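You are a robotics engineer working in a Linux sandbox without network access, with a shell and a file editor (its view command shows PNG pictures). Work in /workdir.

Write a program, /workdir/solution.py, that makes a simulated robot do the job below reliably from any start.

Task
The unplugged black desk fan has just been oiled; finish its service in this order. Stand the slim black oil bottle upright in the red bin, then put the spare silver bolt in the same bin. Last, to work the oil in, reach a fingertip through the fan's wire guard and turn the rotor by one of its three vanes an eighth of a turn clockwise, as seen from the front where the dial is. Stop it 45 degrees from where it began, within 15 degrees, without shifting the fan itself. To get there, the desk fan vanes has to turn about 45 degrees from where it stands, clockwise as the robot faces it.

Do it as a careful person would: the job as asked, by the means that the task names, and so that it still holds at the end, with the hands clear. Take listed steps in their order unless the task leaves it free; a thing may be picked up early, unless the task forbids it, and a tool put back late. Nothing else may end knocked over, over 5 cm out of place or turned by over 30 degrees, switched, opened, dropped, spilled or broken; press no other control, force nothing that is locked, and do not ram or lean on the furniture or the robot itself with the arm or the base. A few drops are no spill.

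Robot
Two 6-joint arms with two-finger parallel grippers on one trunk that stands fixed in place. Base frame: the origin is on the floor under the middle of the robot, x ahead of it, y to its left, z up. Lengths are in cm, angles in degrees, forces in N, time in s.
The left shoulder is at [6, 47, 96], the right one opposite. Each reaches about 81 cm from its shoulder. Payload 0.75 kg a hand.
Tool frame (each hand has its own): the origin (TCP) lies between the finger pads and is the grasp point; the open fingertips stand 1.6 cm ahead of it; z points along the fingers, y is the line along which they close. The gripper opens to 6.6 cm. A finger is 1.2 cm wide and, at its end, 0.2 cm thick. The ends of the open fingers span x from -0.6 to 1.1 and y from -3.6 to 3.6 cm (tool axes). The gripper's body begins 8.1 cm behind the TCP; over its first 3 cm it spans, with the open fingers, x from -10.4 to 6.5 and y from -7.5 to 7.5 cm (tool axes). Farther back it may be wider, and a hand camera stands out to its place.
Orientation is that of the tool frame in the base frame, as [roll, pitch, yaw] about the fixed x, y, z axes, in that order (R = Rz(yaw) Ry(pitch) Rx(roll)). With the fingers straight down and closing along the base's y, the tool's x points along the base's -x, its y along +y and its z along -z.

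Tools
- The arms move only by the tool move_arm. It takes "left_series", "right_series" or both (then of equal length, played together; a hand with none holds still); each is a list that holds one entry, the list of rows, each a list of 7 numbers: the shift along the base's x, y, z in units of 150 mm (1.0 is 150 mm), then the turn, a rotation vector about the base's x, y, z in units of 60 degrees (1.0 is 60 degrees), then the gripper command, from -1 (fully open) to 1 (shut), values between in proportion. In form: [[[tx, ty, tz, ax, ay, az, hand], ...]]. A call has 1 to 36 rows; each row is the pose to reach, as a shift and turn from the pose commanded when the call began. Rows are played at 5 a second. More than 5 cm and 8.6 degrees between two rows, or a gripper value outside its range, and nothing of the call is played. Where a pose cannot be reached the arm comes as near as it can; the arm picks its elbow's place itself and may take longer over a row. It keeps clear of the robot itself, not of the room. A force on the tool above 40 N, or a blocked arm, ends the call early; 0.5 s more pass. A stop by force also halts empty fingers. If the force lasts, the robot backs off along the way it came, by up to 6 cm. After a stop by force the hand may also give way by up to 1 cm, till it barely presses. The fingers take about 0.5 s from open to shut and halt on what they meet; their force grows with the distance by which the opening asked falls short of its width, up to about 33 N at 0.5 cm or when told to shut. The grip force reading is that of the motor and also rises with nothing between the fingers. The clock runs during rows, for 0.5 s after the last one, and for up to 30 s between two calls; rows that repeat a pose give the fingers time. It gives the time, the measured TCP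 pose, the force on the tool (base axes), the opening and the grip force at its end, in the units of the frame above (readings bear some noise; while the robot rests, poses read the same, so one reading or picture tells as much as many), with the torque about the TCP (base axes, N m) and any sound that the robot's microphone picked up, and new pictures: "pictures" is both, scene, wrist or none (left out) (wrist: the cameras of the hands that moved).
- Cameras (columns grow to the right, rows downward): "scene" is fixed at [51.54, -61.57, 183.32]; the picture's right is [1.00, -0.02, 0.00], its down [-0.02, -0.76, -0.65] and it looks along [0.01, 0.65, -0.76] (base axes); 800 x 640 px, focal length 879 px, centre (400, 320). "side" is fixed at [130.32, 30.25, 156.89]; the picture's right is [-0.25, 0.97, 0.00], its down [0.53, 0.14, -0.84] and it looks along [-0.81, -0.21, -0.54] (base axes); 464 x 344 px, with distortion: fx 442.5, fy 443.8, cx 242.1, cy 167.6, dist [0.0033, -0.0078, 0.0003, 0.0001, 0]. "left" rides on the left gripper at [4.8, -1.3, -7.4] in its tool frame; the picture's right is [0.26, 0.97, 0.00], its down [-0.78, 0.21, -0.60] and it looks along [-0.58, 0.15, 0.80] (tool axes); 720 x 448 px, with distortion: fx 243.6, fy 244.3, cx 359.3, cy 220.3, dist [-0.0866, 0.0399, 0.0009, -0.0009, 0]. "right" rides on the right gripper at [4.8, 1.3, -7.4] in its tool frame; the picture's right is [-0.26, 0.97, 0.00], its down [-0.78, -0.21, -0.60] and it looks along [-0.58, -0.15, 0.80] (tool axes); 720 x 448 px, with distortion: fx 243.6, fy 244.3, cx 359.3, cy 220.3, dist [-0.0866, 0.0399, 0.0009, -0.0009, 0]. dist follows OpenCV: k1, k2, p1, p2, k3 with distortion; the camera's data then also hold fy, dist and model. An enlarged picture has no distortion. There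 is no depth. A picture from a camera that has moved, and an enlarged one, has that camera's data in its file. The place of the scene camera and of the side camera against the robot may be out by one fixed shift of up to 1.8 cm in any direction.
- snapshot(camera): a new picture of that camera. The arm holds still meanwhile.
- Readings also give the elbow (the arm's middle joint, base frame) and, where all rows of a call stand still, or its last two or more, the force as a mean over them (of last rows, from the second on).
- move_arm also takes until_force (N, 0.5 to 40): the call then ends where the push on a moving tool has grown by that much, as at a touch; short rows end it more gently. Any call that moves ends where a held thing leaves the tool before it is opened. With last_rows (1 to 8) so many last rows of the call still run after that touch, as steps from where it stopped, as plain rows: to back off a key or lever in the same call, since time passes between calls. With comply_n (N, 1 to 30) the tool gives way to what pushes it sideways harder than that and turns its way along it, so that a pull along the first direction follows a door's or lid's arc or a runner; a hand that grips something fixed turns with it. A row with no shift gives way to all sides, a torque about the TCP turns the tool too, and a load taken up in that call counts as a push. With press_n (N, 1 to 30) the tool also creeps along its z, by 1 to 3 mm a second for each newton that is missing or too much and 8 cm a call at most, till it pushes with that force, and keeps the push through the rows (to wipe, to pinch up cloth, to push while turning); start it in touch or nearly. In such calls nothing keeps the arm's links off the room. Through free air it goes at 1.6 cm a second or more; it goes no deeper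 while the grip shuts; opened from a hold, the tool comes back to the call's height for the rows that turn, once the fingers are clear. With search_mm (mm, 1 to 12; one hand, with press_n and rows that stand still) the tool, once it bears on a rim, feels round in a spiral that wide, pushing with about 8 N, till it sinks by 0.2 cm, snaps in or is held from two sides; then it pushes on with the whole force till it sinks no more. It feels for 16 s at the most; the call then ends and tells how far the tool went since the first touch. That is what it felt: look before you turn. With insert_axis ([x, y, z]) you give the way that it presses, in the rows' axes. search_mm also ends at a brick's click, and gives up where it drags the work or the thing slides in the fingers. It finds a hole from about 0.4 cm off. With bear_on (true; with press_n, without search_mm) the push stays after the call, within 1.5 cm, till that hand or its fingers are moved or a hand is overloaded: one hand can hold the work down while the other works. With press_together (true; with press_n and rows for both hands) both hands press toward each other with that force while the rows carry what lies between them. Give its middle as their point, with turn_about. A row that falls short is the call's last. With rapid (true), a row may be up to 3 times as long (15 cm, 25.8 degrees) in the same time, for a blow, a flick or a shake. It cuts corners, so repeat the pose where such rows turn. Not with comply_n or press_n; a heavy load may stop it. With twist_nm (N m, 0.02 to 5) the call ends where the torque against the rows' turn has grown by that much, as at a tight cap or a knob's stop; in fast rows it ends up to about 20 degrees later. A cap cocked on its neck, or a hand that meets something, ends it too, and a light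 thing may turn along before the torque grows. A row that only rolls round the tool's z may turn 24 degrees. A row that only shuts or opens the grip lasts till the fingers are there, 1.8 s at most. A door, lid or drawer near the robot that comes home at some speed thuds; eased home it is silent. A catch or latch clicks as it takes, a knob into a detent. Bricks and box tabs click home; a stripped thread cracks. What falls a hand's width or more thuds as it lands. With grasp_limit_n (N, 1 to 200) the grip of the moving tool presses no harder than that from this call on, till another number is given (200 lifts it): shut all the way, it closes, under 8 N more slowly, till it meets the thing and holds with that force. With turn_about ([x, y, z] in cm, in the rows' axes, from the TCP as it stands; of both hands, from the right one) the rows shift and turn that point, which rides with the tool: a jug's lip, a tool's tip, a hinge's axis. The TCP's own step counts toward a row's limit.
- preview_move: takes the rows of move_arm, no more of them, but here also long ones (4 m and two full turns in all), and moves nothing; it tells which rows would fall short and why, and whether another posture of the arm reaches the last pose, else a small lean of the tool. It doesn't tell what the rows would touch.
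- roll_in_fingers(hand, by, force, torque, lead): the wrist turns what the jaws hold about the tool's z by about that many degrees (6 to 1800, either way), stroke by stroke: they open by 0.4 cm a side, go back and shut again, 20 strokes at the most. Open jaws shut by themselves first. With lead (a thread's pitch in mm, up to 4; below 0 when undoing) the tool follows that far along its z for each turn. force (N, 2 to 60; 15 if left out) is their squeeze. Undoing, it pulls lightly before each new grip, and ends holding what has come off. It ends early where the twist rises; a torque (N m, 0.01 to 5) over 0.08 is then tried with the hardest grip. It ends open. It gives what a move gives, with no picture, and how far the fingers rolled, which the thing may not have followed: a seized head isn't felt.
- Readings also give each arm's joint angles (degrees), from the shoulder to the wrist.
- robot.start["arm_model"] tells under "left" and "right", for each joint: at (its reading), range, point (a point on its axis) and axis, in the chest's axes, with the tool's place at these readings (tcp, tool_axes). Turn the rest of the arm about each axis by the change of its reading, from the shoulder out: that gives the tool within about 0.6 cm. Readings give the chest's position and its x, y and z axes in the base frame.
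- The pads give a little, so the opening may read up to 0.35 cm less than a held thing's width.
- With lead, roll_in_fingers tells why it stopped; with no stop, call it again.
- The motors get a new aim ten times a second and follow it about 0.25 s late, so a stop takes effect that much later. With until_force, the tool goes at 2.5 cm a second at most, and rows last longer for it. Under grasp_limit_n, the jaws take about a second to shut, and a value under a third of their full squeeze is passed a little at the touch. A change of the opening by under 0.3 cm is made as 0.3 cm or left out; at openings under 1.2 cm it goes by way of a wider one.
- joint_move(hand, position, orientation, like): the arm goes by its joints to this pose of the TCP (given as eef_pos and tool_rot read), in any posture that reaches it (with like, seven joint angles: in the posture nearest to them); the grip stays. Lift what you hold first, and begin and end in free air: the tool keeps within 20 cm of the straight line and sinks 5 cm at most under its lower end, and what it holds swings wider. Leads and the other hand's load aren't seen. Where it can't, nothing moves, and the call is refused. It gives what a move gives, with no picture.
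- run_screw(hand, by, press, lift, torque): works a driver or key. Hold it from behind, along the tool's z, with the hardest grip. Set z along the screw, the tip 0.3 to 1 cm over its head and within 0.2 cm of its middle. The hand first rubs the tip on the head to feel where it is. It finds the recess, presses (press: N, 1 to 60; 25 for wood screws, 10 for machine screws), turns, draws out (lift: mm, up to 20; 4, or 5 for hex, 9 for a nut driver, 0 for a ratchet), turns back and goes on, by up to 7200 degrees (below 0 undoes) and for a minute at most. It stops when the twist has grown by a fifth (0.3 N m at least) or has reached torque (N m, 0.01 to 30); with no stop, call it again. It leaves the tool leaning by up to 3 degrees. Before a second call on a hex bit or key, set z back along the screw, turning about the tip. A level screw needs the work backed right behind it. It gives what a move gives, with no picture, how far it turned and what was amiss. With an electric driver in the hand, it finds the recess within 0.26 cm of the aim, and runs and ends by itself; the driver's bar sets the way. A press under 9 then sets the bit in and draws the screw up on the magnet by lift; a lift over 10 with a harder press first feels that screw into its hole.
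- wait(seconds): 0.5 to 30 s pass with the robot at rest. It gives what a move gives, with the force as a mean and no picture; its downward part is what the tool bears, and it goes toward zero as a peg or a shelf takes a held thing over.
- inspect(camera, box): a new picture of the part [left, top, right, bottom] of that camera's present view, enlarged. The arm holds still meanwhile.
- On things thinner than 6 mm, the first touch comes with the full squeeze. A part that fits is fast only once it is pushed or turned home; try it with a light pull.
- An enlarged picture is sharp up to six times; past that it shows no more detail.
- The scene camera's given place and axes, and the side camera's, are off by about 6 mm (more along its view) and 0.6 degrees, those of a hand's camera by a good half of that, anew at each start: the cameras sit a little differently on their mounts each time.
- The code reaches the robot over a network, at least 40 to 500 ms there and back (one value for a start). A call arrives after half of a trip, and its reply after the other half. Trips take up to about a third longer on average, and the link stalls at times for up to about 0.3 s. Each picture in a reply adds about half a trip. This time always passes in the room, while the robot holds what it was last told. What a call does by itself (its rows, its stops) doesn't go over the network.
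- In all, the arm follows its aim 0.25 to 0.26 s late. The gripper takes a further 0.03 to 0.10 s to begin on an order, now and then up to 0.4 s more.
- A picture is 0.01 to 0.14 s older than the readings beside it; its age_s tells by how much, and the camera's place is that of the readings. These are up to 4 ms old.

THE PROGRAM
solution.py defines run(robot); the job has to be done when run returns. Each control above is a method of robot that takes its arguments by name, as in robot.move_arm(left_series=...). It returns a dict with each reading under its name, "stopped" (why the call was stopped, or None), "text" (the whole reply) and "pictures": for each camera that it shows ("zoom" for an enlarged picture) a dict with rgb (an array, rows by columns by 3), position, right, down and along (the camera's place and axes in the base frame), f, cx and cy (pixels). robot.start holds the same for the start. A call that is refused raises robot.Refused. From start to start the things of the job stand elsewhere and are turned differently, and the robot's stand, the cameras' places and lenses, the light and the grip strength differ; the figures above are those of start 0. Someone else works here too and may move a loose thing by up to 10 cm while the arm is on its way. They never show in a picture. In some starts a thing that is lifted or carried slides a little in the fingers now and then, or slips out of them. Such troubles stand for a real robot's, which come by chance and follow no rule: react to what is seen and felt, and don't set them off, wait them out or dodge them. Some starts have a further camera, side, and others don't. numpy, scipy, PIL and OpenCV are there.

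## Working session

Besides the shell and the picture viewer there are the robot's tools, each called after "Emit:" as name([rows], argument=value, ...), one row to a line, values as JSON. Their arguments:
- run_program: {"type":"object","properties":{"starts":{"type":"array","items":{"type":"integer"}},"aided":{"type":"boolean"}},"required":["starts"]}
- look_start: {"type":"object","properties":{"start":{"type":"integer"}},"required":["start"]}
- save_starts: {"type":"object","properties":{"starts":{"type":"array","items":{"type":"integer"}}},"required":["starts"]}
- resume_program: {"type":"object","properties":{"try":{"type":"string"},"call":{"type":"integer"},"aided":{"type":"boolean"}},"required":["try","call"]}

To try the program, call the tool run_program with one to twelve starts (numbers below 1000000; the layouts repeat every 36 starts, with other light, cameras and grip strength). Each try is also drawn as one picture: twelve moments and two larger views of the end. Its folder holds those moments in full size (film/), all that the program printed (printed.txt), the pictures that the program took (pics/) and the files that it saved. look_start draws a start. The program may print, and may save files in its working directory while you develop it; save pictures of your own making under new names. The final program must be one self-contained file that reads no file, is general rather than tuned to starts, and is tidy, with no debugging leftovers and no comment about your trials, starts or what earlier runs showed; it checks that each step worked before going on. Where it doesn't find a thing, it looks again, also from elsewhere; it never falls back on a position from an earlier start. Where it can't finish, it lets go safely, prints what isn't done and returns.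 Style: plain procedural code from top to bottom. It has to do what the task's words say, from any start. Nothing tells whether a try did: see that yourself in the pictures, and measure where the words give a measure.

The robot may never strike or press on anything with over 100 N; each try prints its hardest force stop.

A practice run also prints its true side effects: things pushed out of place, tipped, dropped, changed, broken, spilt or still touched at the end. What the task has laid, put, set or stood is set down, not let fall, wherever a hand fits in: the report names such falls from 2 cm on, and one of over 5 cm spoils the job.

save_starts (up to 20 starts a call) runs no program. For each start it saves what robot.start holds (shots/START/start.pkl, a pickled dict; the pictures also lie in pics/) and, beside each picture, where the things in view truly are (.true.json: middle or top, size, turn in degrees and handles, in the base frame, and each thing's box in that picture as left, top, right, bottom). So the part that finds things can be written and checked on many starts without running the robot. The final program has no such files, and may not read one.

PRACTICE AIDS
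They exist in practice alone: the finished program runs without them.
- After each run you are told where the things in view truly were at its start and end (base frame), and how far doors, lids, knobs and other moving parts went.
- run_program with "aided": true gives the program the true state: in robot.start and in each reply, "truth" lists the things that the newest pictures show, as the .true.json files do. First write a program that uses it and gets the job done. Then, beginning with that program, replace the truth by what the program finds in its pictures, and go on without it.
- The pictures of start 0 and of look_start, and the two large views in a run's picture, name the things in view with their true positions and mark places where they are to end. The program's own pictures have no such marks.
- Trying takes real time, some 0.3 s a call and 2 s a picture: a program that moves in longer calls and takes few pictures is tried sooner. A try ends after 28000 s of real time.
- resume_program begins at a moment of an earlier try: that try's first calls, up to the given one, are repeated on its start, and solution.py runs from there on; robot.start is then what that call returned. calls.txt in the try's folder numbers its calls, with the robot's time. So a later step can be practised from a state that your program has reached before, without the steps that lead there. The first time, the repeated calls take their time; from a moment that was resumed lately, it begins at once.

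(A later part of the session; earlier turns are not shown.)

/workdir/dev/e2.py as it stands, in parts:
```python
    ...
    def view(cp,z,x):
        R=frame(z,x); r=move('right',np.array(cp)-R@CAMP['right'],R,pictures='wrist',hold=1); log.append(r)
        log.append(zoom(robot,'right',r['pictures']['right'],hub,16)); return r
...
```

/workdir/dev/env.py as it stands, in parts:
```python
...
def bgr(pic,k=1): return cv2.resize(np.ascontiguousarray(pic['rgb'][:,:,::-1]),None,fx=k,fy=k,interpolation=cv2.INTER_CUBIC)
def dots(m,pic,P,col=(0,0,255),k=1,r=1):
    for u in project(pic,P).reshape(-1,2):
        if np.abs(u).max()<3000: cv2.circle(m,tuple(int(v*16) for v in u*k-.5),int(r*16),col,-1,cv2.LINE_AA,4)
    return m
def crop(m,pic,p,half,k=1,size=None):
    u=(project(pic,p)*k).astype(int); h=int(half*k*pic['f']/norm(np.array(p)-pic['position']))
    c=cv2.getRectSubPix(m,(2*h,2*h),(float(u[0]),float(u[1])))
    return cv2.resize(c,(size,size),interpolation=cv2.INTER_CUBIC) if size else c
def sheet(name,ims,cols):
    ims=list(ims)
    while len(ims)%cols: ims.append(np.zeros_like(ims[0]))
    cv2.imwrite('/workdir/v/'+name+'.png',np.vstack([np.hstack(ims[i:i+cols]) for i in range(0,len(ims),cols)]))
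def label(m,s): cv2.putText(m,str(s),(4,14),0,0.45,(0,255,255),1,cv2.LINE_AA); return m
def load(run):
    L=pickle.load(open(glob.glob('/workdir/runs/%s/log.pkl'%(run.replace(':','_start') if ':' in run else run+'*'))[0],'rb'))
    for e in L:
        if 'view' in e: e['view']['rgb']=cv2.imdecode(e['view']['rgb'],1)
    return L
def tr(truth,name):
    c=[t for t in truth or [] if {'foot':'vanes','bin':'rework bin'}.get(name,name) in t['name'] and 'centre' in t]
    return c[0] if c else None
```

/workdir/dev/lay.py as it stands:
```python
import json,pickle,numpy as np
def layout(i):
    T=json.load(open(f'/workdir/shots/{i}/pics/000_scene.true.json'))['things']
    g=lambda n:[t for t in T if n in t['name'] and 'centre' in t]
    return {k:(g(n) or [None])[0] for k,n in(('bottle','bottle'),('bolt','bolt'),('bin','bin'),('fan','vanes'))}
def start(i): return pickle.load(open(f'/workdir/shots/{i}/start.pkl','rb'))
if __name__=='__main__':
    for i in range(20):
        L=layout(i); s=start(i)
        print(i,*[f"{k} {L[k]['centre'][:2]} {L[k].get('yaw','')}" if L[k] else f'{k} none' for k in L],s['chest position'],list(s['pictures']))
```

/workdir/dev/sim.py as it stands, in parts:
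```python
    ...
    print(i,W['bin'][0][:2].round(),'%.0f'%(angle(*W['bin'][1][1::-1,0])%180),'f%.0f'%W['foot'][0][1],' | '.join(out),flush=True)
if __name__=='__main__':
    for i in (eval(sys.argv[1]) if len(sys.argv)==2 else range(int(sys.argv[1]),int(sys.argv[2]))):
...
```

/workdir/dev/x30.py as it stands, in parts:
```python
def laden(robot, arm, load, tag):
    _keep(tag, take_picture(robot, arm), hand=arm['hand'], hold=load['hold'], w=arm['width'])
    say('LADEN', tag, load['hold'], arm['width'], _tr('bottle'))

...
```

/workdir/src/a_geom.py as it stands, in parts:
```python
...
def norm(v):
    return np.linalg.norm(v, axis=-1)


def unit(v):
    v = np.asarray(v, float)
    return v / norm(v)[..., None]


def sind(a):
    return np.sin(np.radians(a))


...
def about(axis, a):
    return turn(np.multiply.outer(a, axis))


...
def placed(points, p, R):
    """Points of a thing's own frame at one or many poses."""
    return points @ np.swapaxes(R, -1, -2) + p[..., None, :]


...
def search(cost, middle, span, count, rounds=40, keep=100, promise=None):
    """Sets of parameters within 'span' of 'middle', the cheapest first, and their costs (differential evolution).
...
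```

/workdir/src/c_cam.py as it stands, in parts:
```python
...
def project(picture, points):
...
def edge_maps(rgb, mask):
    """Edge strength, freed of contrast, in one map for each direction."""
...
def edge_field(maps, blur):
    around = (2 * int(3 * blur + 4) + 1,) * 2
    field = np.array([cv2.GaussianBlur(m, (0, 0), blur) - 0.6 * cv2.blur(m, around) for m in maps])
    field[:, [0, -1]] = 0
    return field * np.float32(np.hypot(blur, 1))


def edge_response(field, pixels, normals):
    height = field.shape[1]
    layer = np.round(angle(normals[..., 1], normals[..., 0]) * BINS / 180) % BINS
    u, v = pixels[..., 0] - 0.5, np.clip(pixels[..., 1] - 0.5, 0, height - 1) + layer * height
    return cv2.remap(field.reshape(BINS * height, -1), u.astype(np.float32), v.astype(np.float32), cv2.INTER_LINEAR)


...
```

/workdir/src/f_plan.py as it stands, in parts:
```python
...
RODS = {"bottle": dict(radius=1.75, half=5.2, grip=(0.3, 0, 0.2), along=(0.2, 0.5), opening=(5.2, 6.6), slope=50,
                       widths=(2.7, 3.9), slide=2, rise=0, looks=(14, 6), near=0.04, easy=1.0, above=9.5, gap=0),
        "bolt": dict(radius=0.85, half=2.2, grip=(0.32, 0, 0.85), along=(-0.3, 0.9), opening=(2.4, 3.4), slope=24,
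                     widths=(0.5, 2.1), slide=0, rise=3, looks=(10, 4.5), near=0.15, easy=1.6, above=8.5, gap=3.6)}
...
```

Emit:
run_program(starts=[35,71,32,34,13,14,26,8], aided=true)

```text
start 35: the program ran to its end; ended at 376 s after 107 calls; force stops 0; side effects: none; picture: runs/036_start35/film.png
truly, at the start (base frame, cm): sealed contact oil bottle middle [52.0, -4.7, 91.5], turned 174.0 degrees; rework bin top [63.6, 17.7, 85.3], turned -74.0 degrees; bolt middle [58.2, -25.4, 85.9], turned -121.0 degrees; rework bin middle [63.6, 17.7, 88.0], turned -74.0 degrees; desk fan vanes middle [69.3, -15.0, 111.5], turned to -0.0 degrees (shut 0.0, open 180.0)
truly, at the end (base frame, cm): sealed contact oil bottle middle [68.4, 17.9, 91.8], turned -154.0 degrees; rework bin top [63.6, 17.7, 85.3], turned -74.0 degrees; bolt middle [58.2, -25.4, 85.9], turned -121.0 degrees; rework bin middle [63.6, 17.7, 88.0], turned -74.0 degrees; desk fan vanes middle [69.3, -15.0, 111.5], turned to -0.0 degrees (shut 0.0, open 180.0); flashed board middle [81.0, 13.0, 85.6], turned -90.0 degrees; logger board middle [81.0, 25.0, 85.6], turned -90.0 degrees; returned board middle [90.0, 13.0, 85.6], turned -90.0 degrees; logger board middle [90.0, 25.0, 85.6], turned -90.0 degrees; desk fan speed dial middle [66.5, -15.0, 89.7], turned to 0.0 degrees (shut 0.0, open 120.0); desk fan middle [73.5, -15.0, 104.9], turned -90.0 degrees; programming jig power switch middle [88.6, -4.0, 89.8], turned to -7.0 degrees (shut -7.0, open 7.0)
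truly, parts that move: desk fan vanes turns from 0 (shut) to 180 (open) degrees: -0 at the start, -0 to -0 on the way, -0 at the end; desk fan speed dial turns from 0 (shut) to 120 (open) degrees: 0 at the start, 0 to 0 on the way, 0 at the end; insulation tester power switch turns from -7 (shut) to 7 (open) degrees: -7 at the start, -7 to -7 on the way, -7 at the end; programming jig power switch turns from -7 (shut) to 7 (open) degrees: -7 at the start, -7 to -7 on the way, -7 at the end; programming jig flash key slides from 0 (shut) to 3 (open) mm: -0 at the start, -0 to -0 on the way, -0 at the end; programming jig test key slides from 0 (shut) to 3 (open) mm: -0 at the start, -0 to -0 on the way, -0 at the end
wall 1285 cpu 202 pics 31

start 71: the program ran to its end; ended at 401 s after 110 calls; force stops 0; side effects: none; picture: runs/036_start71/film.png
truly, at the start (base frame, cm): sealed contact oil bottle middle [52.0, -4.7, 91.5], turned 174.0 degrees; rework bin top [63.6, 17.7, 85.3], turned -74.0 degrees; bolt middle [58.2, -25.4, 85.9], turned -121.0 degrees; rework bin middle [63.6, 17.7, 88.0], turned -74.0 degrees; desk fan vanes middle [69.3, -15.0, 111.5], turned to -0.0 degrees (shut 0.0, open 180.0)
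truly, at the end (base frame, cm): sealed contact oil bottle middle [68.1, 18.5, 91.8], turned -154.0 degrees; rework bin top [63.6, 17.7, 85.3], turned -74.0 degrees; bolt middle [58.2, -25.4, 85.9], turned -121.0 degrees; rework bin middle [63.6, 17.7, 88.0], turned -74.0 degrees; desk fan vanes middle [69.3, -15.0, 111.5], turned to -0.0 degrees (shut 0.0, open 180.0); flashed board middle [81.0, 13.0, 85.6], turned -90.0 degrees; logger board middle [81.0, 25.0, 85.6], turned -90.0 degrees; returned board middle [90.0, 13.0, 85.6], turned -90.0 degrees; logger board middle [90.0, 25.0, 85.6], turned -90.0 degrees; desk fan speed dial middle [66.5, -15.0, 89.7], turned to 0.0 degrees (shut 0.0, open 120.0); desk fan middle [73.5, -15.0, 104.9], turned -90.0 degrees; programming jig power switch middle [88.6, -4.0, 89.8], turned to -7.0 degrees (shut -7.0, open 7.0)
truly, parts that move: desk fan vanes turns from 0 (shut) to 180 (open) degrees: -0 at the start, -0 to -0 on the way, -0 at the end; desk fan speed dial turns from 0 (shut) to 120 (open) degrees: 0 at the start, 0 to 0 on the way, 0 at the end; insulation tester power switch turns from -7 (shut) to 7 (open) degrees: -7 at the start, -7 to -7 on the way, -7 at the end; programming jig power switch turns from -7 (shut) to 7 (open) degrees: -7 at the start, -7 to -7 on the way, -7 at the end; programming jig flash key slides from 0 (shut) to 3 (open) mm: -0 at the start, -0 to -0 on the way, -0 at the end; programming jig test key slides from 0 (shut) to 3 (open) mm: -0 at the start, -0 to -0 on the way, -0 at the end
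wall 1450 cpu 253 pics 31

start 32: the program ran to its end; ended at 405 s after 111 calls; force stops 0; side effects: none; picture: runs/036_start32/film.png
truly, at the start (base frame, cm): sealed contact oil bottle middle [57.9, -22.8, 91.5], turned -1.0 degrees; bolt middle [51.5, -23.3, 85.9], turned 120.0 degrees; rework bin middle [56.6, 3.8, 88.0], turned 115.0 degrees; desk fan vanes middle [69.3, -25.0, 111.5], turned to -0.0 degrees (shut 0.0, open 180.0)
truly, at the end (base frame, cm): sealed contact oil bottle middle [52.4, 0.2, 91.8], turned 53.0 degrees; rework bin top [56.6, 3.8, 85.3], turned 115.0 degrees; bolt middle [51.5, -23.3, 85.9], turned 120.0 degrees; rework bin middle [56.6, 3.8, 88.0], turned 115.0 degrees; desk fan vanes middle [69.3, -25.0, 111.5], turned to -0.0 degrees (shut 0.0, open 180.0); desk fan speed dial middle [66.5, -25.0, 89.7], turned to 0.0 degrees (shut 0.0, open 120.0); desk fan middle [73.5, -25.0, 104.9], turned -90.0 degrees; flashed board middle [81.0, 3.0, 85.6], turned -90.0 degrees; logger board middle [81.0, 15.0, 85.6], turned -90.0 degrees; programming jig power switch middle [88.6, -14.0, 89.8], turned to -7.0 degrees (shut -7.0, open 7.0)
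truly, parts that move: desk fan vanes turns from 0 (shut) to 180 (open) degrees: -0 at the start, -0 to -0 on the way, -0 at the end; desk fan speed dial turns from 0 (shut) to 120 (open) degrees: 0 at the start, 0 to 0 on the way, 0 at the end; programming jig power switch turns from -7 (shut) to 7 (open) degrees: -7 at the start, -7 to -7 on the way, -7 at the end; programming jig flash key slides from 0 (shut) to 3 (open) mm: -0 at the start, -0 to -0 on the way, -0 at the end; programming jig test key slides from 0 (shut) to 3 (open) mm: -0 at the start, -0 to -0 on the way, -0 at the end; programming jig clamp turns from 0 (shut) to 80 (open) degrees: -0 at the start, -0 to -0 on the way, -0 at the end
wall 1432 cpu 248 pics 31

start 34: the program ran to its end; ended at 349 s after 92 calls; force stops 0; side effects: none; picture: runs/036_start34/film.png
truly, at the start (base frame, cm): sealed contact oil bottle middle [66.9, -6.7, 91.5], turned -52.0 degrees; bolt middle [52.0, -22.3, 85.9], turned -10.0 degrees; rework bin middle [63.3, 12.8, 88.0], turned -94.0 degrees; desk fan vanes middle [69.3, -25.0, 111.5], turned to -0.0 degrees (shut 0.0, open 180.0)
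truly, at the end (base frame, cm): sealed contact oil bottle middle [54.1, -0.1, 91.5], turned -43.0 degrees; rework bin top [63.3, 12.8, 85.3], turned -94.0 degrees; bolt middle [52.0, -22.3, 85.9], turned -10.0 degrees; rework bin middle [63.3, 12.8, 88.0], turned -94.0 degrees; desk fan vanes middle [69.3, -25.0, 111.5], turned to -0.0 degrees (shut 0.0, open 180.0); desk fan speed dial middle [66.5, -25.0, 89.7], turned to 0.0 degrees (shut 0.0, open 120.0); desk fan middle [73.5, -25.0, 104.9], turned -90.0 degrees; flashed board middle [81.0, 3.0, 85.6], turned -90.0 degrees; logger board middle [81.0, 15.0, 85.6], turned -90.0 degrees
truly, parts that move: desk fan vanes turns from 0 (shut) to 180 (open) degrees: -0 at the start, -0 to -0 on the way, -0 at the end; desk fan speed dial turns from 0 (shut) to 120 (open) degrees: 0 at the start, 0 to 0 on the way, 0 at the end; programming jig power switch turns from -7 (shut) to 7 (open) degrees: -7 at the start, -7 to -7 on the way, -7 at the end; programming jig flash key slides from 0 (shut) to 3 (open) mm: -0 at the start, -0 to -0 on the way, -0 at the end; programming jig test key slides from 0 (shut) to 3 (open) mm: -0 at the start, -0 to -0 on the way, -0 at the end; programming jig clamp turns from 0 (shut) to 80 (open) degrees: -0 at the start, -0 to -0 on the way, -0 at the end
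wall 1395 cpu 239 pics 28

start 13: the program ran to its end; ended at 361 s after 111 calls; force stops 0; side effects: none; picture: runs/036_start13/film.png
truly, at the start (base frame, cm): sealed contact oil bottle middle [51.5, -7.0, 91.5], turned 177.0 degrees; rework bin top [61.1, 4.6, 85.3], turned -78.0 degrees; bolt middle [56.2, -14.5, 85.9], turned -83.0 degrees; rework bin middle [61.1, 4.6, 88.0], turned -78.0 degrees; desk fan vanes middle [69.3, -20.0, 111.5], turned to -0.0 degrees (shut 0.0, open 180.0)
truly, at the end (base frame, cm): sealed contact oil bottle middle [66.1, 7.7, 91.8], turned -167.0 degrees; rework bin top [61.1, 4.6, 85.3], turned -78.0 degrees; bolt middle [56.2, -14.5, 85.9], turned -83.0 degrees; rework bin middle [61.1, 4.6, 88.0], turned -78.0 degrees; desk fan vanes middle [69.3, -20.0, 111.5], turned to -0.0 degrees (shut 0.0, open 180.0); flashed board middle [81.0, 8.0, 85.6], turned -90.0 degrees; logger board middle [81.0, 20.0, 85.6], turned -90.0 degrees; desk fan speed dial middle [66.5, -20.0, 89.7], turned to 0.0 degrees (shut 0.0, open 120.0); desk fan middle [73.5, -20.0, 104.9], turned -90.0 degrees; returned board middle [90.0, 8.0, 85.6], turned -90.0 degrees; logger board middle [90.0, 20.0, 85.6], turned -90.0 degrees; programming jig power switch middle [88.6, -9.0, 89.8], turned to -7.0 degrees (shut -7.0, open 7.0)
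truly, parts that move: desk fan vanes turns from 0 (shut) to 180 (open) degrees: -0 at the start, -0 to -0 on the way, -0 at the end; desk fan speed dial turns from 0 (shut) to 120 (open) degrees: 0 at the start, 0 to 0 on the way, 0 at the end; insulation tester power switch turns from -7 (shut) to 7 (open) degrees: -7 at the start, -7 to -7 on the way, -7 at the end; programming jig flash key slides from 0 (shut) to 3 (open) mm: -0 at the start, -0 to -0 on the way, -0 at the end; programming jig power switch turns from -7 (shut) to 7 (open) degrees: -7 at the start, -7 to -7 on the way, -7 at the end; programming jig test key slides from 0 (shut) to 3 (open) mm: -0 at the start, -0 to -0 on the way, -0 at the end; programming jig clamp turns from 0 (shut) to 80 (open) degrees: -0 at the start, -0 to -0 on the way, -0 at the end
wall 1358 cpu 243 pics 31

start 14: the program ran to its end; ended at 420 s after 115 calls; force stops 0; side effects: none; picture: runs/036_start14/film.png
truly, at the start (base frame, cm): sealed contact oil bottle middle [51.1, -1.6, 91.5], turned 160.0 degrees; rework bin top [66.0, 9.0, 85.3], turned -87.0 degrees; bolt middle [52.8, -14.4, 85.9], turned 82.0 degrees; rework bin middle [66.0, 9.0, 88.0], turned -87.0 degrees; desk fan vanes middle [69.3, -20.0, 111.5], turned to -0.0 degrees (shut 0.0, open 180.0)
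truly, at the end (base frame, cm): sealed contact oil bottle middle [69.9, 10.3, 91.8], turned -169.0 degrees; rework bin top [66.0, 9.0, 85.3], turned -87.0 degrees; bolt middle [52.8, -14.4, 85.9], turned 82.0 degrees; rework bin middle [66.0, 9.0, 88.0], turned -87.0 degrees; desk fan vanes middle [69.3, -20.0, 111.5], turned to -0.0 degrees (shut 0.0, open 180.0); logger board middle [81.0, 20.0, 85.6], turned -90.0 degrees; flashed board middle [81.0, 8.0, 85.6], turned -90.0 degrees; logger board middle [90.0, 20.0, 85.6], turned -90.0 degrees; returned board middle [90.0, 8.0, 85.6], turned -90.0 degrees; desk fan speed dial middle [66.5, -20.0, 89.7], turned to 0.0 degrees (shut 0.0, open 120.0); desk fan middle [73.5, -20.0, 104.9], turned -90.0 degrees; programming jig power switch middle [88.6, -9.0, 89.8], turned to -7.0 degrees (shut -7.0, open 7.0)
truly, parts that move: desk fan vanes turns from 0 (shut) to 180 (open) degrees: -0 at the start, -0 to -0 on the way, -0 at the end; desk fan speed dial turns from 0 (shut) to 120 (open) degrees: 0 at the start, 0 to 0 on the way, 0 at the end; insulation tester power switch turns from -7 (shut) to 7 (open) degrees: -7 at the start, -7 to -7 on the way, -7 at the end; programming jig power switch turns from -7 (shut) to 7 (open) degrees: -7 at the start, -7 to -7 on the way, -7 at the end; programming jig flash key slides from 0 (shut) to 3 (open) mm: -0 at the start, -0 to -0 on the way, -0 at the end; programming jig clamp turns from 0 (shut) to 80 (open) degrees: -0 at the start, -0 to -0 on the way, -0 at the end
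wall 1461 cpu 237 pics 31

start 26: the program ran to its end; ended at 354 s after 109 calls; force stops 0; side effects: none; picture: runs/036_start26/film.png
truly, at the start (base frame, cm): sealed contact oil bottle middle [55.0, -10.5, 91.5], turned 74.0 degrees; rework bin top [54.7, 4.9, 85.3], turned 143.0 degrees; bolt middle [57.0, -17.8, 85.9], turned 4.0 degrees; rework bin middle [54.7, 4.9, 88.0], turned 143.0 degrees; desk fan vanes middle [69.3, -25.0, 111.5], turned to -0.0 degrees (shut 0.0, open 180.0)
truly, at the end (base frame, cm): sealed contact oil bottle middle [50.4, 1.7, 91.8], turned 68.0 degrees; rework bin top [54.7, 4.9, 85.3], turned 143.0 degrees; bolt middle [57.0, -17.8, 85.9], turned 4.0 degrees; rework bin middle [54.7, 4.9, 88.0], turned 143.0 degrees; desk fan vanes middle [69.3, -25.0, 111.5], turned to -0.0 degrees (shut 0.0, open 180.0); desk fan speed dial middle [66.5, -25.0, 89.7], turned to 0.0 degrees (shut 0.0, open 120.0); desk fan middle [73.5, -25.0, 104.9], turned -90.0 degrees; flashed board middle [81.0, 3.0, 85.6], turned -90.0 degrees; logger board middle [81.0, 15.0, 85.6], turned -90.0 degrees; programming jig power switch middle [88.6, -14.0, 89.8], turned to -7.0 degrees (shut -7.0, open 7.0)
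truly, parts that move: desk fan vanes turns from 0 (shut) to 180 (open) degrees: -0 at the start, -0 to -0 on the way, -0 at the end; desk fan speed dial turns from 0 (shut) to 120 (open) degrees: 0 at the start, 0 to 0 on the way, 0 at the end; programming jig power switch turns from -7 (shut) to 7 (open) degrees: -7 at the start, -7 to -7 on the way, -7 at the end; programming jig flash key slides from 0 (shut) to 3 (open) mm: -0 at the start, -0 to -0 on the way, -0 at the end; programming jig test key slides from 0 (shut) to 3 (open) mm: -0 at the start, -0 to -0 on the way, -0 at the end
wall 1288 cpu 231 pics 31

start 8: the program ran to its end; ended at 388 s after 67 calls; force stops 0; side effects: sealed contact oil bottle tipped; sealed contact oil bottle on the floor; sealed contact oil bottle was dropped, not set down; sealed contact oil bottle was let fall 87 cm into its place; picture: runs/036_start8/film.png
truly, at the start (base frame, cm): sealed contact oil bottle middle [50.7, -4.8, 91.5], turned -174.0 degrees; rework bin top [60.5, 5.1, 85.3], turned -175.0 degrees; bolt middle [50.7, -24.0, 85.9], turned 52.0 degrees; rework bin middle [60.5, 5.1, 88.0], turned -175.0 degrees; desk fan vanes middle [69.3, -20.0, 111.5], turned to -0.0 degrees (shut 0.0, open 180.0)
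truly, at the end (base frame, cm): sealed contact oil bottle middle [30.1, -5.6, 1.7], turned -4.0 degrees; rework bin top [60.5, 5.1, 85.3], turned -175.0 degrees; bolt middle [50.7, -24.0, 85.9], turned 52.0 degrees; rework bin middle [60.5, 5.1, 88.0], turned -175.0 degrees; desk fan vanes middle [69.3, -20.0, 111.5], turned to -0.0 degrees (shut 0.0, open 180.0); desk fan speed dial middle [66.5, -20.0, 89.7], turned to 0.0 degrees (shut 0.0, open 120.0); desk fan middle [73.5, -20.0, 104.9], turned -90.0 degrees
truly, parts that move: desk fan vanes turns from 0 (shut) to 180 (open) degrees: -0 at the start, -0 to -0 on the way, -0 at the end; desk fan speed dial turns from 0 (shut) to 120 (open) degrees: 0 at the start, 0 to 0 on the way, 0 at the end; insulation tester power switch turns from -7 (shut) to 7 (open) degrees: -7 at the start, -7 to -7 on the way, -7 at the end; programming jig power switch turns from -7 (shut) to 7 (open) degrees: -7 at the start, -7 to -7 on the way, -7 at the end; programming jig flash key slides from 0 (shut) to 3 (open) mm: -0 at the start, -0 to -0 on the way, -0 at the end
Traceback (most recent call last):
  File "solution.py", line 1426, in run
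    try: _run(Spy(robot))
         ~~~~^^^^^^^^^^^^
  File "solution.py", line 1445, in _run
    arm = plan['arm']
          ~~~~^^^^^^^
TypeError: 'NoneType' object is not subscriptable

wall 1417 cpu 376 pics 27
```

```bash
cd /workdir; cp old/solution_033.py solution.py; grep -v -E "find (bin|foot|bolt)|plan " runs/036_start8/trace.txt | cut -c1-260; for s in 35 71 32 34 13 14 26; do echo == $s; grep -E "LADEN (lifted|over|down)|STOP" runs/036_start$s/trace.txt | sed -E "s/\{'name.*'centre': (\[[^]]*\]).*'tilt': ([0-9]+).*/\1 tilt \2/; s/\{'name.*'centre': (\[[^]]*\]).*/\1/; s/array//g" | cut -c1-150; done
```

```text
[0 0s]  find bottle [50.1 -3.9 91.5] d[-0.6  0.9  0. ] yaw -0  0.39 0.20
[25 144s] CAL 37(4) 50(1) 49(2) 43(1) 44(3) 54(1) 48(1) 54(1) 52(1) 52(1) [ 0.4  0.5  0.3 -1.5 -1.3  3.4  0.  -0.1  1.   0.3  0.2  0.1 -2.7 -0.9 -4.  -0.1  0.1  0.2  0.9 -1.2 -0.4] [ 73.4 -20.7  85. ] d[ 0.5 -0.7  0. ]
[30 176s]  find bottle [51.4 -5.3 91.5] d[ 0.7 -0.5  0. ] yaw 0  0.21 0.34 0.38 0.21
[32 212s]  still bottle True [53.2 -5.2 91.5] d[ 2.5 -0.4  0. ] moved [1.8 0.1 0. ] 0.37
[34 216s]  still bottle True [51.6 -5.3 91.5] d[ 0.9 -0.5  0. ] moved [-1.6 -0.1  0. ] 0.32
[38 222s] PICK bottle right   (array([3.5, 0. , 1.7]), 'ax -155') w 3.11
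[39 223s] STOP stopped in row 1 (right hand): the held thing left the tool; the commanded pose is now the measured one time_s: 223.0 left_eef_pos: [37.52, 19.39, 116.19] left_tool_rot: [-179.7, 27.5, 145.1] left_wrist_force: [0.4, 0.0, 0.5] left_mean force: [0
[39 223s] LADEN lifted (array([3.5, 0. , 1.7]), array([-0.9, -0. , -0.4])) 1.65 {'name': 'sealed contact oil bottle', 'centre': [51.2, -4.6, 91.6], 'size': [3.5, 3.5, 13.0], 'yaw': -179.0, 'tilt': 3, 'foot_top_z': [85.0, 98.2]}
[41 226s] LADEN tilted (array([3.5, 0. , 1.7]), array([-0.9, -0. , -0.4])) 1.65 {'name': 'sealed contact oil bottle', 'centre': [51.6, -4.8, 91.6], 'size': [3.5, 3.5, 13.0], 'yaw': -180.0, 'tilt': 3, 'foot_top_z': [85.0, 98.2]}
[43 230s] LADEN tilted (array([3.5, 0. , 1.7]), array([-0.9, -0. , -0.4])) 1.65 {'name': 'sealed contact oil bottle', 'centre': [49.3, -5.3, 93.3], 'size': [3.5, 3.5, 13.0], 'yaw': -178.0, 'tilt': 20, 'foot_top_z': [86.5, 100.0]}
[48 235s]  touch 2.84 off [0.2 0.1 2.9] tips z 96.67 [-3.6, -6.8, -2.7] w 1.65
[50 238s] SOUND heard: thud
[57 252s]  find bottle None   -0.16 -0.08 0.04 -0.18
[61 296s]  find bottle None   0.04 -0.10 -0.04 -0.03 -0.12 -0.15
[65 343s]  find bottle [66.7 30.7 86.8] d[36.6 36.3 85. ] yaw 180 LYING 0.11 -0.40 0.18 -0.06 0.05 -0.03 0.02 -0.07
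== 35
[38 225s] LADEN lifted (([3.1, 0. , 2. ]), ([-0.8, -0. , -0.5])) 2.42 [52.1, -4.6, 93.9] tilt 1
[69 314s] LADEN lifted (([ 0.8, -0. ,  0.4]), ([-0.9, -0. , -0.5])) 2.98 [52.7, -4.6, 93.8] tilt 1
[73 335s] LADEN over (([ 0.8, -0. ,  0.4]), ([-0.9, -0. , -0.5])) 2.92 [67.6, 17.8, 101.0] tilt 4
[104 370s] LADEN down (([ 0.8, -0. ,  0.4]), ([-0.9, -0. , -0.5])) 2.92 [68.0, 17.9, 91.9] tilt 4
== 71
[38 235s] LADEN lifted (([2.8, 0. , 1.7]), ([-0.9, -0. , -0.5])) 3.1 [52.0, -4.7, 93.9] tilt 0
[70 330s] LADEN lifted (([ 0.6, -0. ,  0.4]), ([-0.8,  0. , -0.5])) 3.17 [52.4, -4.7, 93.9] tilt 0
[74 350s] LADEN over (([ 0.6, -0. ,  0.4]), ([-0.8,  0. , -0.5])) 3.17 [68.0, 18.5, 101.6] tilt 1
[107 394s] LADEN down (([ 0.6, -0. ,  0.4]), ([-0.8,  0. , -0.5])) 3.17 [68.1, 18.5, 91.8] tilt 0
== 32
[39 242s] LADEN lifted (([2.7, 0. , 2.9]), ([-0.7, -0. , -0.7])) 3.08 [57.9, -22.7, 94.2] tilt 1
[72 338s] LADEN lifted (([ 0.3, -0. ,  0.3]), ([-0.7, -0. , -0.8])) 3.3 [58.3, -22.4, 94.1] tilt 0
[76 357s] LADEN over (([ 0.3, -0. ,  0.3]), ([-0.7, -0. , -0.8])) 3.3 [52.1, 0.0, 101.3] tilt 1
[108 398s] LADEN down (([ 0.3, -0. ,  0.3]), ([-0.7, -0. , -0.8])) 3.28 [52.4, 0.3, 91.9] tilt 1
== 34
[38 223s] LADEN lifted (([ 3.1, -0. ,  1.1]), ([-1. , -0. , -0.3])) 3.19 [67.1, -6.6, 93.8] tilt 2
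[69 308s] LADEN lifted (([ 0., -0.,  0.]), ([-1. , -0. , -0.3])) 3.04 [67.7, -6.3, 94.0] tilt 0
[73 329s] LADEN over (([ 0., -0.,  0.]), ([-1. , -0. , -0.3])) 3.04 [53.9, 0.0, 96.0] tilt 1
[89 344s] LADEN down (([ 0., -0.,  0.]), ([-1. , -0. , -0.3])) 3.04 [54.0, -0.1, 91.5] tilt 1
== 13
[40 231s] LADEN lifted (([ 3. , -0. ,  2.5]), ([-0.8, -0. , -0.6])) 3.32 [51.5, -6.8, 94.1] tilt 0
[73 312s] LADEN lifted (([ 0.6, -0. ,  0.6]), ([-0.8,  0. , -0.6])) 3.26 [51.6, -6.5, 93.7] tilt 1
[77 329s] LADEN over (([ 0.6, -0. ,  0.6]), ([-0.8,  0. , -0.6])) 3.26 [65.0, 7.9, 101.0] tilt 0
[108 356s] LADEN down (([ 0.6, -0. ,  0.6]), ([-0.8,  0. , -0.6])) 3.26 [66.0, 7.7, 92.4] tilt 1
== 14
[42 273s] LADEN lifted (([ 3. , -0. ,  1.6]), ([-0.9,  0. , -0.4])) 3.29 [51.1, -1.6, 93.5] tilt 1
[73 357s] LADEN lifted (([0.8, 0. , 0.4]), ([-0.9,  0. , -0.4])) 3.27 [51.0, -2.0, 93.4] tilt 1
[77 377s] LADEN over (([0.8, 0. , 0.4]), ([-0.9,  0. , -0.4])) 3.27 [69.5, 10.9, 102.3] tilt 1
[112 414s] LADEN down (([0.8, 0. , 0.4]), ([-0.9,  0. , -0.4])) 3.27 [69.8, 10.3, 91.8] tilt 1
== 26
[38 221s] LADEN lifted (([2.5, 0. , 2.1]), ([-0.7, -0. , -0.7])) 3.29 [55.1, -10.6, 93.9] tilt 2
[70 300s] LADEN lifted (([ 0.1, -0. , -0.1]), ([-0.6,  0. , -0.8])) 3.32 [55.1, -10.3, 93.9] tilt 0
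[74 320s] LADEN over (([ 0.1, -0. , -0.1]), ([-0.6,  0. , -0.8])) 3.32 [50.0, 1.4, 101.2] tilt 1
[106 348s] LADEN down (([ 0.1, -0. , -0.1]), ([-0.6,  0. , -0.8])) 3.29 [50.4, 1.7, 91.8] tilt 0
```

```bash
cd /workdir/dev; cat > h1.py <<'E'
from env import *
S=[]
for s in (35,71,32,34,13,14,26,8):
    for e in load('036:%d'%s):
        if e['tag'] in('lifted','tilted','over','down'): e['s']=s; S.append({k:e[k] for k in('s','tag','view','hold','w','truth','arms','hand','call')})
pickle.dump(S,open('/tmp/laden.pkl','wb')); print(len(S))
ims=[label(cv2.resize(bgr(e['view'])[:400,160:560],(230,230)),'%d %s %.2f'%(e['s'],e['tag'],e['w'])) for e in S if e['s'] in(35,71,32,8,34,26)]
sheet('h1',ims,7)
E
python3 h1.py
```

```text
45
```

View /workdir/v/h1.png

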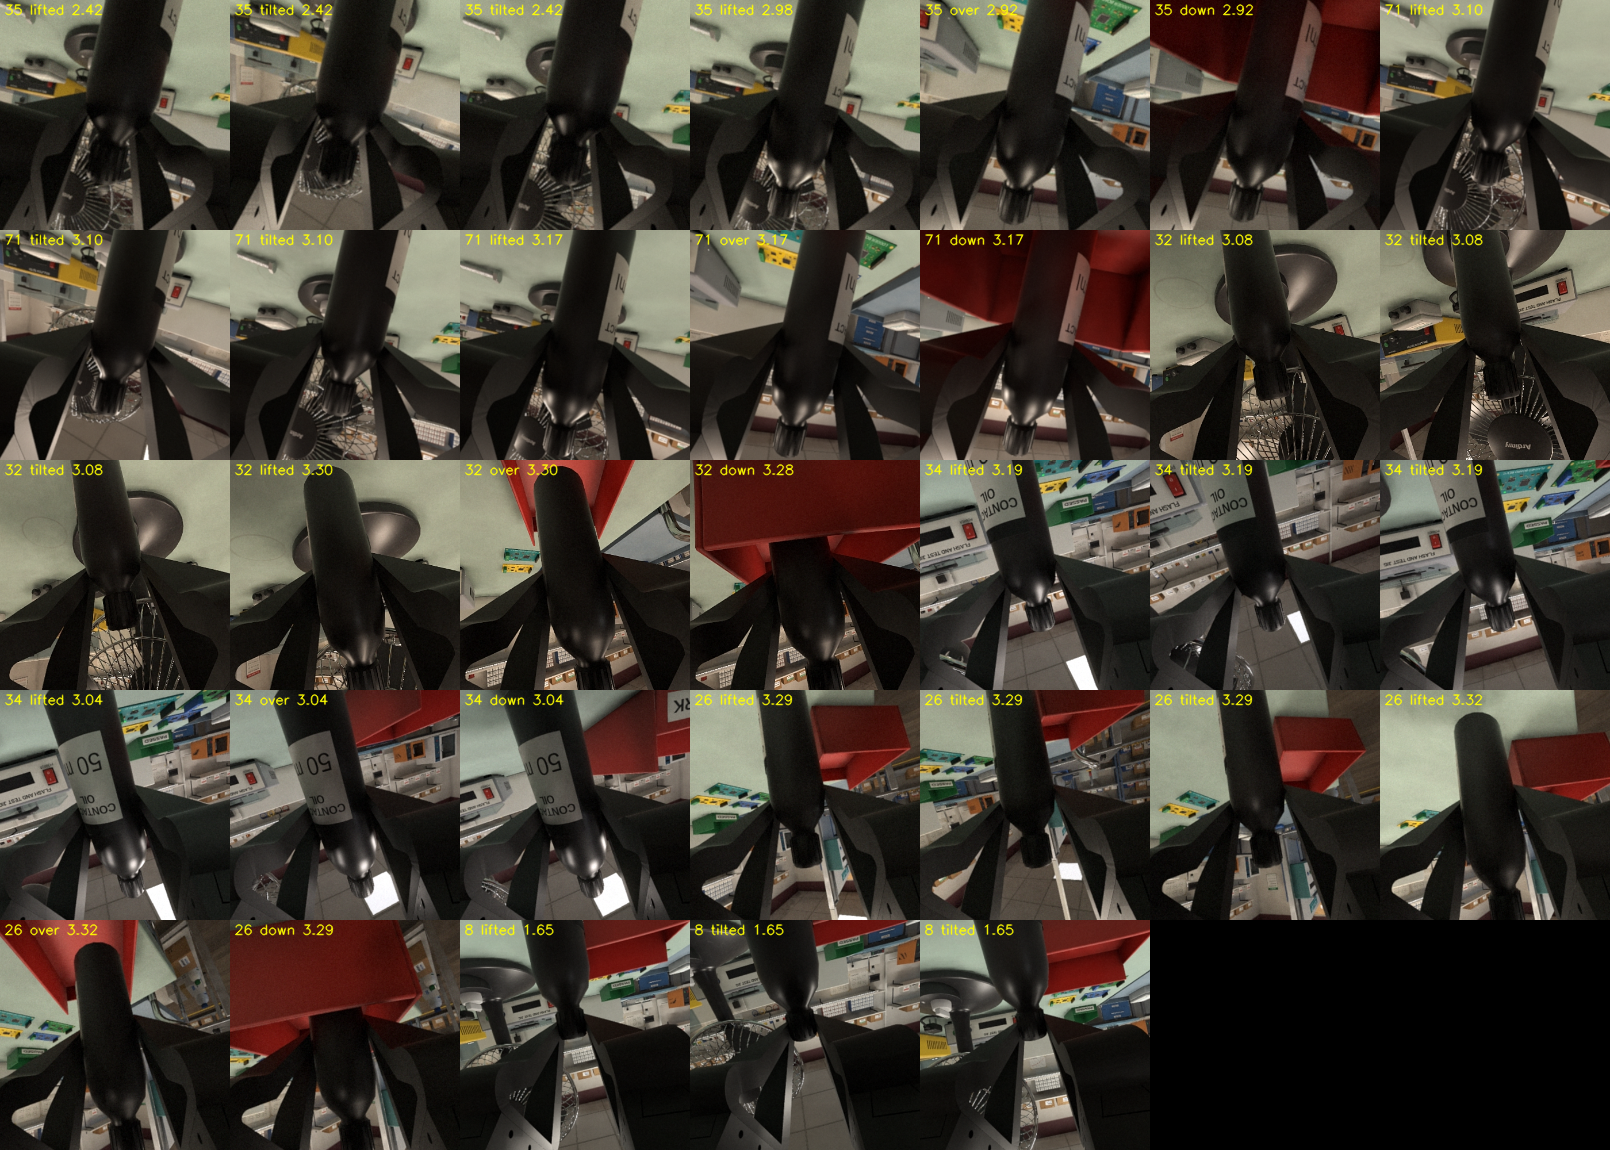

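```bash
cd /workdir/dev; cat > h2.py <<'E'
from env import *
PROFILE=np.array([(-6.5, 1.75), (2.5, 1.75), (3.5, 1.55), (4.8, 0.93), (6.5, 0.93)])
def flanks(eye, middle, axis):
    h = np.linspace(-6.5, 6.5, 40)
    r = np.interp(h, *PROFILE.T)
    to_eye = eye - middle
    height = (to_eye * axis).sum(-1, keepdims=True)
    toward = to_eye - height * axis
    near_side = np.clip((r + np.gradient(r, h) * (height - h)) / norm(toward)[:, None], -1, 1)
    frame = np.stack([unit(toward), unit(np.cross(axis, toward)), axis], -1)
    return np.array([placed(np.stack([r * near_side, side * r * np.sqrt(1 - near_side ** 2), h + 0 * height], -1), middle, frame) for side in (-1, 1)])
def measure(view, hold, blurs=(3,1.5),count=3000):
    maps=edge_maps(view['rgb'],view['free'])
    def holds(x):
        axis = about(Y, x[:, 0]) @ hold[1] + np.outer(sind(x[:, 4]), Y)
        return np.array(RODS['bottle']['grip']) - x[:, 1:2] * axis + x[:, 2:3] * np.cross(Y, axis) + x[:, 3:4] * Y, axis
    field=sum(edge_field(maps,b) for b in blurs)/len(blurs)
    def cost(x):
        pixels=project(view,flanks(view['position'],*holds(x)))
        normals=unit(np.gradient(pixels,axis=2)+1e-9)[...,::-1]*[-1,1]
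        a,b=(edge_response(field,p,n) for p,n in zip(pixels,normals))
        return -(a+b+np.minimum(a,b)).mean(1)
    x,c=search(cost,[0,2.5,0,0,0],[35,4,1.6,.3,3],count,50)
    return [v[0] for v in holds(x[:1])],x[0],-c[0]
if __name__=='__main__':
    S=pickle.load(open('/tmp/laden.pkl','rb')); ims=[]; t0=time.time()
    for e in S:
        hold=e['hold']; o=[]
        for d in (0,22,-22):
            h,x,sc=measure(e['view'],(hold[0],about(Y,d)@hold[1])); o.append('t%5.1f s%4.1f o%5.2f y%5.2f %.2f'%(x[0]+d,x[1],x[2],x[3],sc))
            if d==0: h0=h
        p,R=e['arms'][e['hand']]['pose']; T=tr(e['truth'],'bottle')
        tl=np.degrees(np.arccos(unit(R@h0[1])[2])); 
        print(e['s'],e['tag'][:4],'w%.2f'%e['w'],'s%.1f'%((RODS['bottle']['grip']-hold[0])@hold[1]),'|',' | '.join(o),'| tilt %.0f true %s dz %.1f'%(tl,T and T.get('tilt'),(p+R@h0[0])[2]-T['centre'][2]))
        m=bgr(e['view']); dots(m,e['view'],flanks(e['view']['position'],h0[0][None],h0[1][None]).reshape(-1,3),r=2)
        if e['tag'] in('lifted','over'): ims.append(label(cv2.resize(m[:400,160:560],(230,230)),'%d %s'%(e['s'],e['tag'])))
    sheet('h2',ims,7); print((time.time()-t0)/len(S)/3)
E
python3 h2.py
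```

```text
35 lift w2.42 s3.3 | t  6.4 s 2.4 o-1.56 y 0.07 1.40 | t 10.4 s-0.2 o-1.21 y 0.19 1.53 | t 10.9 s-0.2 o-1.27 y 0.19 1.44 | tilt 7 true 1 dz 1.0
35 tilt w2.42 s3.3 | t  6.1 s 2.7 o-1.49 y 0.17 1.50 | t  6.2 s 2.6 o-1.57 y 0.14 1.62 | t-57.0 s 6.1 o-0.36 y-0.30 1.42 | tilt 11 true 17 dz 0.8
35 tilt w2.42 s3.3 | t  4.5 s-1.5 o-1.60 y 0.16 1.59 | t  8.6 s 2.7 o-1.41 y 0.14 1.66 | t-38.1 s 6.2 o-1.60 y-0.07 1.66 | tilt 17 true 12 dz 4.7
35 lift w2.98 s0.5 | t -1.2 s 3.1 o 1.60 y-0.11 2.55 | t -1.2 s 3.1 o 1.60 y-0.11 2.55 | t -1.3 s 1.1 o 1.59 y-0.12 2.54 | tilt 1 true 1 dz -2.6
35 over w2.92 s0.5 | t -6.0 s 2.6 o 1.59 y-0.24 3.04 | t -6.0 s 2.6 o 1.60 y-0.24 3.04 | t -6.0 s 2.6 o 1.59 y-0.24 3.04 | tilt 6 true 4 dz -1.5
35 down w2.92 s0.5 | t -2.0 s 1.7 o 1.60 y-0.27 1.85 | t -1.9 s 1.7 o 1.60 y-0.27 1.85 | t -1.9 s 1.7 o 1.60 y-0.27 1.86 | tilt 4 true 4 dz -0.7
71 lift w3.10 s3.0 | t -3.7 s 2.4 o 0.98 y-0.05 2.03 | t -3.6 s 2.4 o 0.99 y-0.05 2.03 | t -3.7 s 2.4 o 0.98 y-0.05 2.03 | tilt 3 true 0 dz 0.6
71 tilt w3.10 s3.0 | t -2.2 s 2.7 o 1.20 y-0.02 2.14 | t -2.0 s 2.7 o 1.22 y-0.01 2.14 | t -1.9 s 2.7 o 1.22 y-0.01 2.14 | tilt 19 true 17 dz 0.7
71 tilt w3.10 s3.0 | t -0.5 s 2.8 o 1.41 y-0.16 2.10 | t -1.2 s 2.8 o 1.33 y-0.18 2.07 | t -0.6 s 2.8 o 1.41 y-0.15 2.09 | tilt 12 true 12 dz -0.2
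71 lift w3.17 s0.4 | t -7.2 s 5.0 o 1.60 y-0.14 2.59 | t -7.0 s 5.0 o 1.60 y-0.14 2.59 | t -7.5 s 5.1 o 1.56 y-0.14 2.59 | tilt 7 true 0 dz -4.4
71 over w3.17 s0.4 | t -7.5 s 4.5 o 1.60 y-0.16 2.84 | t -7.4 s 4.4 o 1.60 y-0.16 2.84 | t -7.4 s 4.4 o 1.60 y-0.16 2.84 | tilt 8 true 1 dz -3.8
71 down w3.17 s0.4 | t -4.6 s 3.0 o 1.60 y-0.12 2.27 | t -4.6 s 3.0 o 1.59 y-0.12 2.27 | t -4.6 s 3.0 o 1.60 y-0.12 2.27 | tilt 6 true 0 dz -2.4
32 lift w3.08 s3.6 | t -0.8 s 3.6 o-0.05 y-0.04 2.83 | t -0.8 s 3.6 o-0.05 y-0.04 2.83 | t -0.9 s 3.6 o-0.06 y-0.04 2.83 | tilt 0 true 1 dz 0.0
32 tilt w3.08 s3.6 | t  1.0 s 4.0 o-0.05 y-0.05 2.38 | t  1.0 s 4.0 o-0.04 y-0.05 2.38 | t  1.0 s 4.0 o-0.05 y-0.05 2.38 | tilt 16 true 17 dz -0.3
32 tilt w3.08 s3.6 | t  0.2 s 3.6 o-0.00 y-0.06 3.09 | t  0.1 s 3.6 o-0.00 y-0.06 3.09 | t  0.2 s 3.6 o-0.00 y-0.06 3.09 | tilt 12 true 12 dz 0.0
32 lift w3.30 s0.1 | t  0.7 s 0.4 o 0.02 y-0.08 2.65 | t  0.8 s 0.4 o 0.02 y-0.08 2.65 | t  0.7 s 0.4 o 0.02 y-0.08 2.65 | tilt 1 true 0 dz -0.3
32 over w3.30 s0.1 | t -0.8 s 0.5 o-0.18 y-0.03 2.71 | t -0.8 s 0.5 o-0.18 y-0.03 2.71 | t -0.7 s 0.5 o-0.18 y-0.03 2.71 | tilt 1 true 1 dz -0.5
32 down w3.28 s0.1 | t  5.3 s 0.2 o-0.10 y-0.04 1.23 | t  5.3 s 0.2 o-0.10 y-0.03 1.23 | t-57.0 s 6.5 o-0.28 y 0.11 2.22 | tilt 3 true 1 dz -0.2
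34 lift w3.19 s3.0 | t  0.2 s 2.9 o-0.01 y-0.06 2.16 | t  0.2 s 2.9 o-0.01 y-0.06 2.16 | t -0.3 s 3.2 o-0.02 y-0.07 2.11 | tilt 0 true 2 dz 0.1
34 tilt w3.19 s3.0 | t-35.0 s 3.3 o-0.57 y-0.03 1.75 | t  3.8 s 3.1 o 0.24 y-0.14 1.81 | t-56.4 s 6.4 o-0.80 y-0.05 1.82 | tilt 52 true 19 dz 0.4
34 tilt w3.19 s3.0 | t  0.0 s 3.4 o-0.05 y-0.05 2.11 | t  0.0 s 3.4 o-0.05 y-0.05 2.11 | t  3.2 s 3.1 o 0.21 y-0.06 1.89 | tilt 12 true 9 dz -0.5
34 lift w3.04 s-0.3 | t  1.2 s-0.2 o-0.33 y-0.04 2.14 | t  0.9 s-0.2 o-0.33 y-0.04 2.15 | t-53.8 s 4.8 o 0.22 y 0.03 1.76 | tilt 1 true 0 dz -0.1
34 over w3.04 s-0.3 | t  0.5 s-0.0 o-0.40 y-0.04 2.35 | t  0.5 s-0.0 o-0.40 y-0.04 2.35 | t  0.5 s-0.1 o-0.40 y-0.04 2.33 | tilt 0 true 1 dz -0.3
34 down w3.04 s-0.3 | t  0.4 s-0.0 o-0.42 y-0.03 2.51 | t  0.5 s-0.0 o-0.41 y-0.04 2.51 | t  0.2 s-0.1 o-0.40 y-0.03 2.49 | tilt 1 true 1 dz -0.3
13 lift w3.32 s3.5 | t -1.3 s 4.1 o 0.69 y-0.04 2.96 | t -1.7 s 4.2 o 0.72 y-0.05 2.96 | t -1.4 s 4.1 o 0.69 y-0.04 2.96 | tilt 1 true 0 dz -0.5
13 tilt w3.32 s3.5 | t  4.2 s 3.9 o 0.99 y-0.08 2.52 | t  4.3 s 3.9 o 1.00 y-0.09 2.52 | t  4.2 s 3.9 o 0.99 y-0.08 2.52 | tilt 13 true 17 dz -0.4
13 tilt w3.32 s3.5 | t -0.4 s 3.5 o 0.86 y-0.06 3.14 | t -0.4 s 3.5 o 0.86 y-0.06 3.14 | t -0.4 s 3.5 o 0.86 y-0.06 3.14 | tilt 12 true 12 dz 0.0
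13 lift w3.26 s0.5 | t-18.8 s 6.4 o 1.60 y-0.30 2.75 | t -1.1 s 0.6 o-0.08 y 0.07 2.19 | t-18.8 s 6.4 o 1.60 y-0.30 2.75 | tilt 18 true 1 dz -5.0
13 over w3.26 s0.5 | t-18.3 s 6.1 o 1.60 y-0.28 2.66 | t  0.9 s 0.5 o 0.16 y 0.05 2.18 | t-18.4 s 6.1 o 1.60 y-0.28 2.66 | tilt 18 true 0 dz -4.8
13 down w3.26 s0.5 | t  4.9 s 0.5 o 0.12 y 0.07 1.93 | t  4.3 s 0.5 o 0.04 y 0.06 1.98 | t  5.0 s 0.5 o 0.05 y 0.07 1.93 | tilt 3 true 1 dz -0.0
14 lift w3.29 s3.0 | t-35.0 s 3.9 o-0.78 y 0.11 2.05 | t  0.8 s 3.2 o 0.15 y 0.05 1.98 | t-38.4 s 4.0 o-1.09 y 0.09 2.17 | tilt 35 true 1 dz -0.6
14 tilt w3.29 s3.0 | t-33.5 s 3.3 o-0.61 y 0.03 1.90 | t  3.8 s 3.1 o 0.30 y 0.09 1.98 | t-33.5 s 3.3 o-0.61 y 0.03 1.90 | tilt 51 true 18 dz 0.3
14 tilt w3.29 s3.0 | t-34.8 s 6.3 o 1.58 y-0.05 1.95 | t  3.3 s 2.9 o 0.29 y 0.07 2.22 | t-45.0 s 4.1 o-1.58 y 0.09 2.08 | tilt 22 true 13 dz -2.3
14 lift w3.27 s0.6 | t-35.0 s 6.0 o 1.60 y-0.05 2.13 | t  1.0 s 0.5 o-0.05 y 0.07 2.43 | t-39.6 s 5.8 o 0.92 y-0.04 2.18 | tilt 35 true 1 dz -3.4
14 over w3.27 s0.6 | t  3.8 s 0.2 o 0.22 y 0.14 1.98 | t  1.9 s 0.5 o 0.03 y 0.10 2.07 | t-37.1 s 4.9 o 1.22 y 0.01 1.71 | tilt 3 true 1 dz 0.3
14 down w3.27 s0.6 | t-35.0 s 5.1 o 0.21 y 0.06 2.64 | t  8.8 s-0.1 o 0.42 y 0.12 1.40 | t-38.7 s 5.4 o-0.24 y-0.01 2.84 | tilt 37 true 1 dz -3.4
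26 lift w3.29 s2.9 | t -3.5 s 3.5 o-0.10 y-0.05 3.10 | t -3.5 s 3.5 o-0.09 y-0.05 3.10 | t -3.5 s 3.5 o-0.09 y-0.05 3.10 | tilt 3 true 2 dz -0.5
26 tilt w3.29 s2.9 | t -1.5 s 3.3 o 0.07 y-0.08 2.75 | t -1.5 s 3.3 o 0.08 y-0.08 2.75 | t -1.5 s 3.3 o 0.07 y-0.08 2.75 | tilt 18 true 17 dz -0.2
26 tilt w3.29 s2.9 | t -3.6 s 3.4 o-0.12 y-0.06 3.30 | t -3.6 s 3.4 o-0.13 y-0.06 3.30 | t -3.6 s 3.4 o-0.13 y-0.06 3.30 | tilt 9 true 13 dz -0.5
26 lift w3.32 s-0.3 | t -0.1 s 0.0 o 0.12 y-0.08 3.12 | t -0.2 s 0.0 o 0.13 y-0.08 3.12 | t -0.2 s 0.0 o 0.12 y-0.08 3.12 | tilt 0 true 0 dz -0.4
26 over w3.32 s-0.3 | t  0.4 s 0.0 o 0.12 y-0.09 2.78 | t  0.4 s 0.0 o 0.12 y-0.09 2.78 | t  0.4 s 0.0 o 0.12 y-0.09 2.78 | tilt 1 true 1 dz -0.4
26 down w3.29 s-0.3 | t 30.4 s-0.3 o-0.93 y-0.03 1.18 | t 30.4 s-0.3 o-0.93 y-0.03 1.18 | t  1.4 s-0.2 o 0.36 y-0.12 1.07 | tilt 29 true 0 dz 0.3
8 lift w1.65 s3.5 | t -4.4 s 6.5 o-0.42 y 0.03 1.43 | t -3.9 s 6.5 o-0.37 y 0.02 1.43 | t -4.3 s 6.5 o-0.41 y 0.02 1.43 | tilt 5 true 3 dz -0.2
8 tilt w1.65 s3.5 | t  1.1 s 6.5 o-0.76 y 0.19 1.22 | t 17.5 s 6.3 o 0.58 y-0.00 1.25 | t-53.8 s 6.5 o-1.60 y 0.15 1.05 | tilt 15 true 3 dz -0.3
8 tilt w1.65 s3.5 | t 10.0 s 6.5 o 0.26 y-0.01 1.38 | t  9.9 s 6.5 o 0.25 y-0.00 1.38 | t  9.9 s 6.5 o 0.25 y-0.00 1.38 | tilt 22 true 20 dz -0.2
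0.37924888398912215
```

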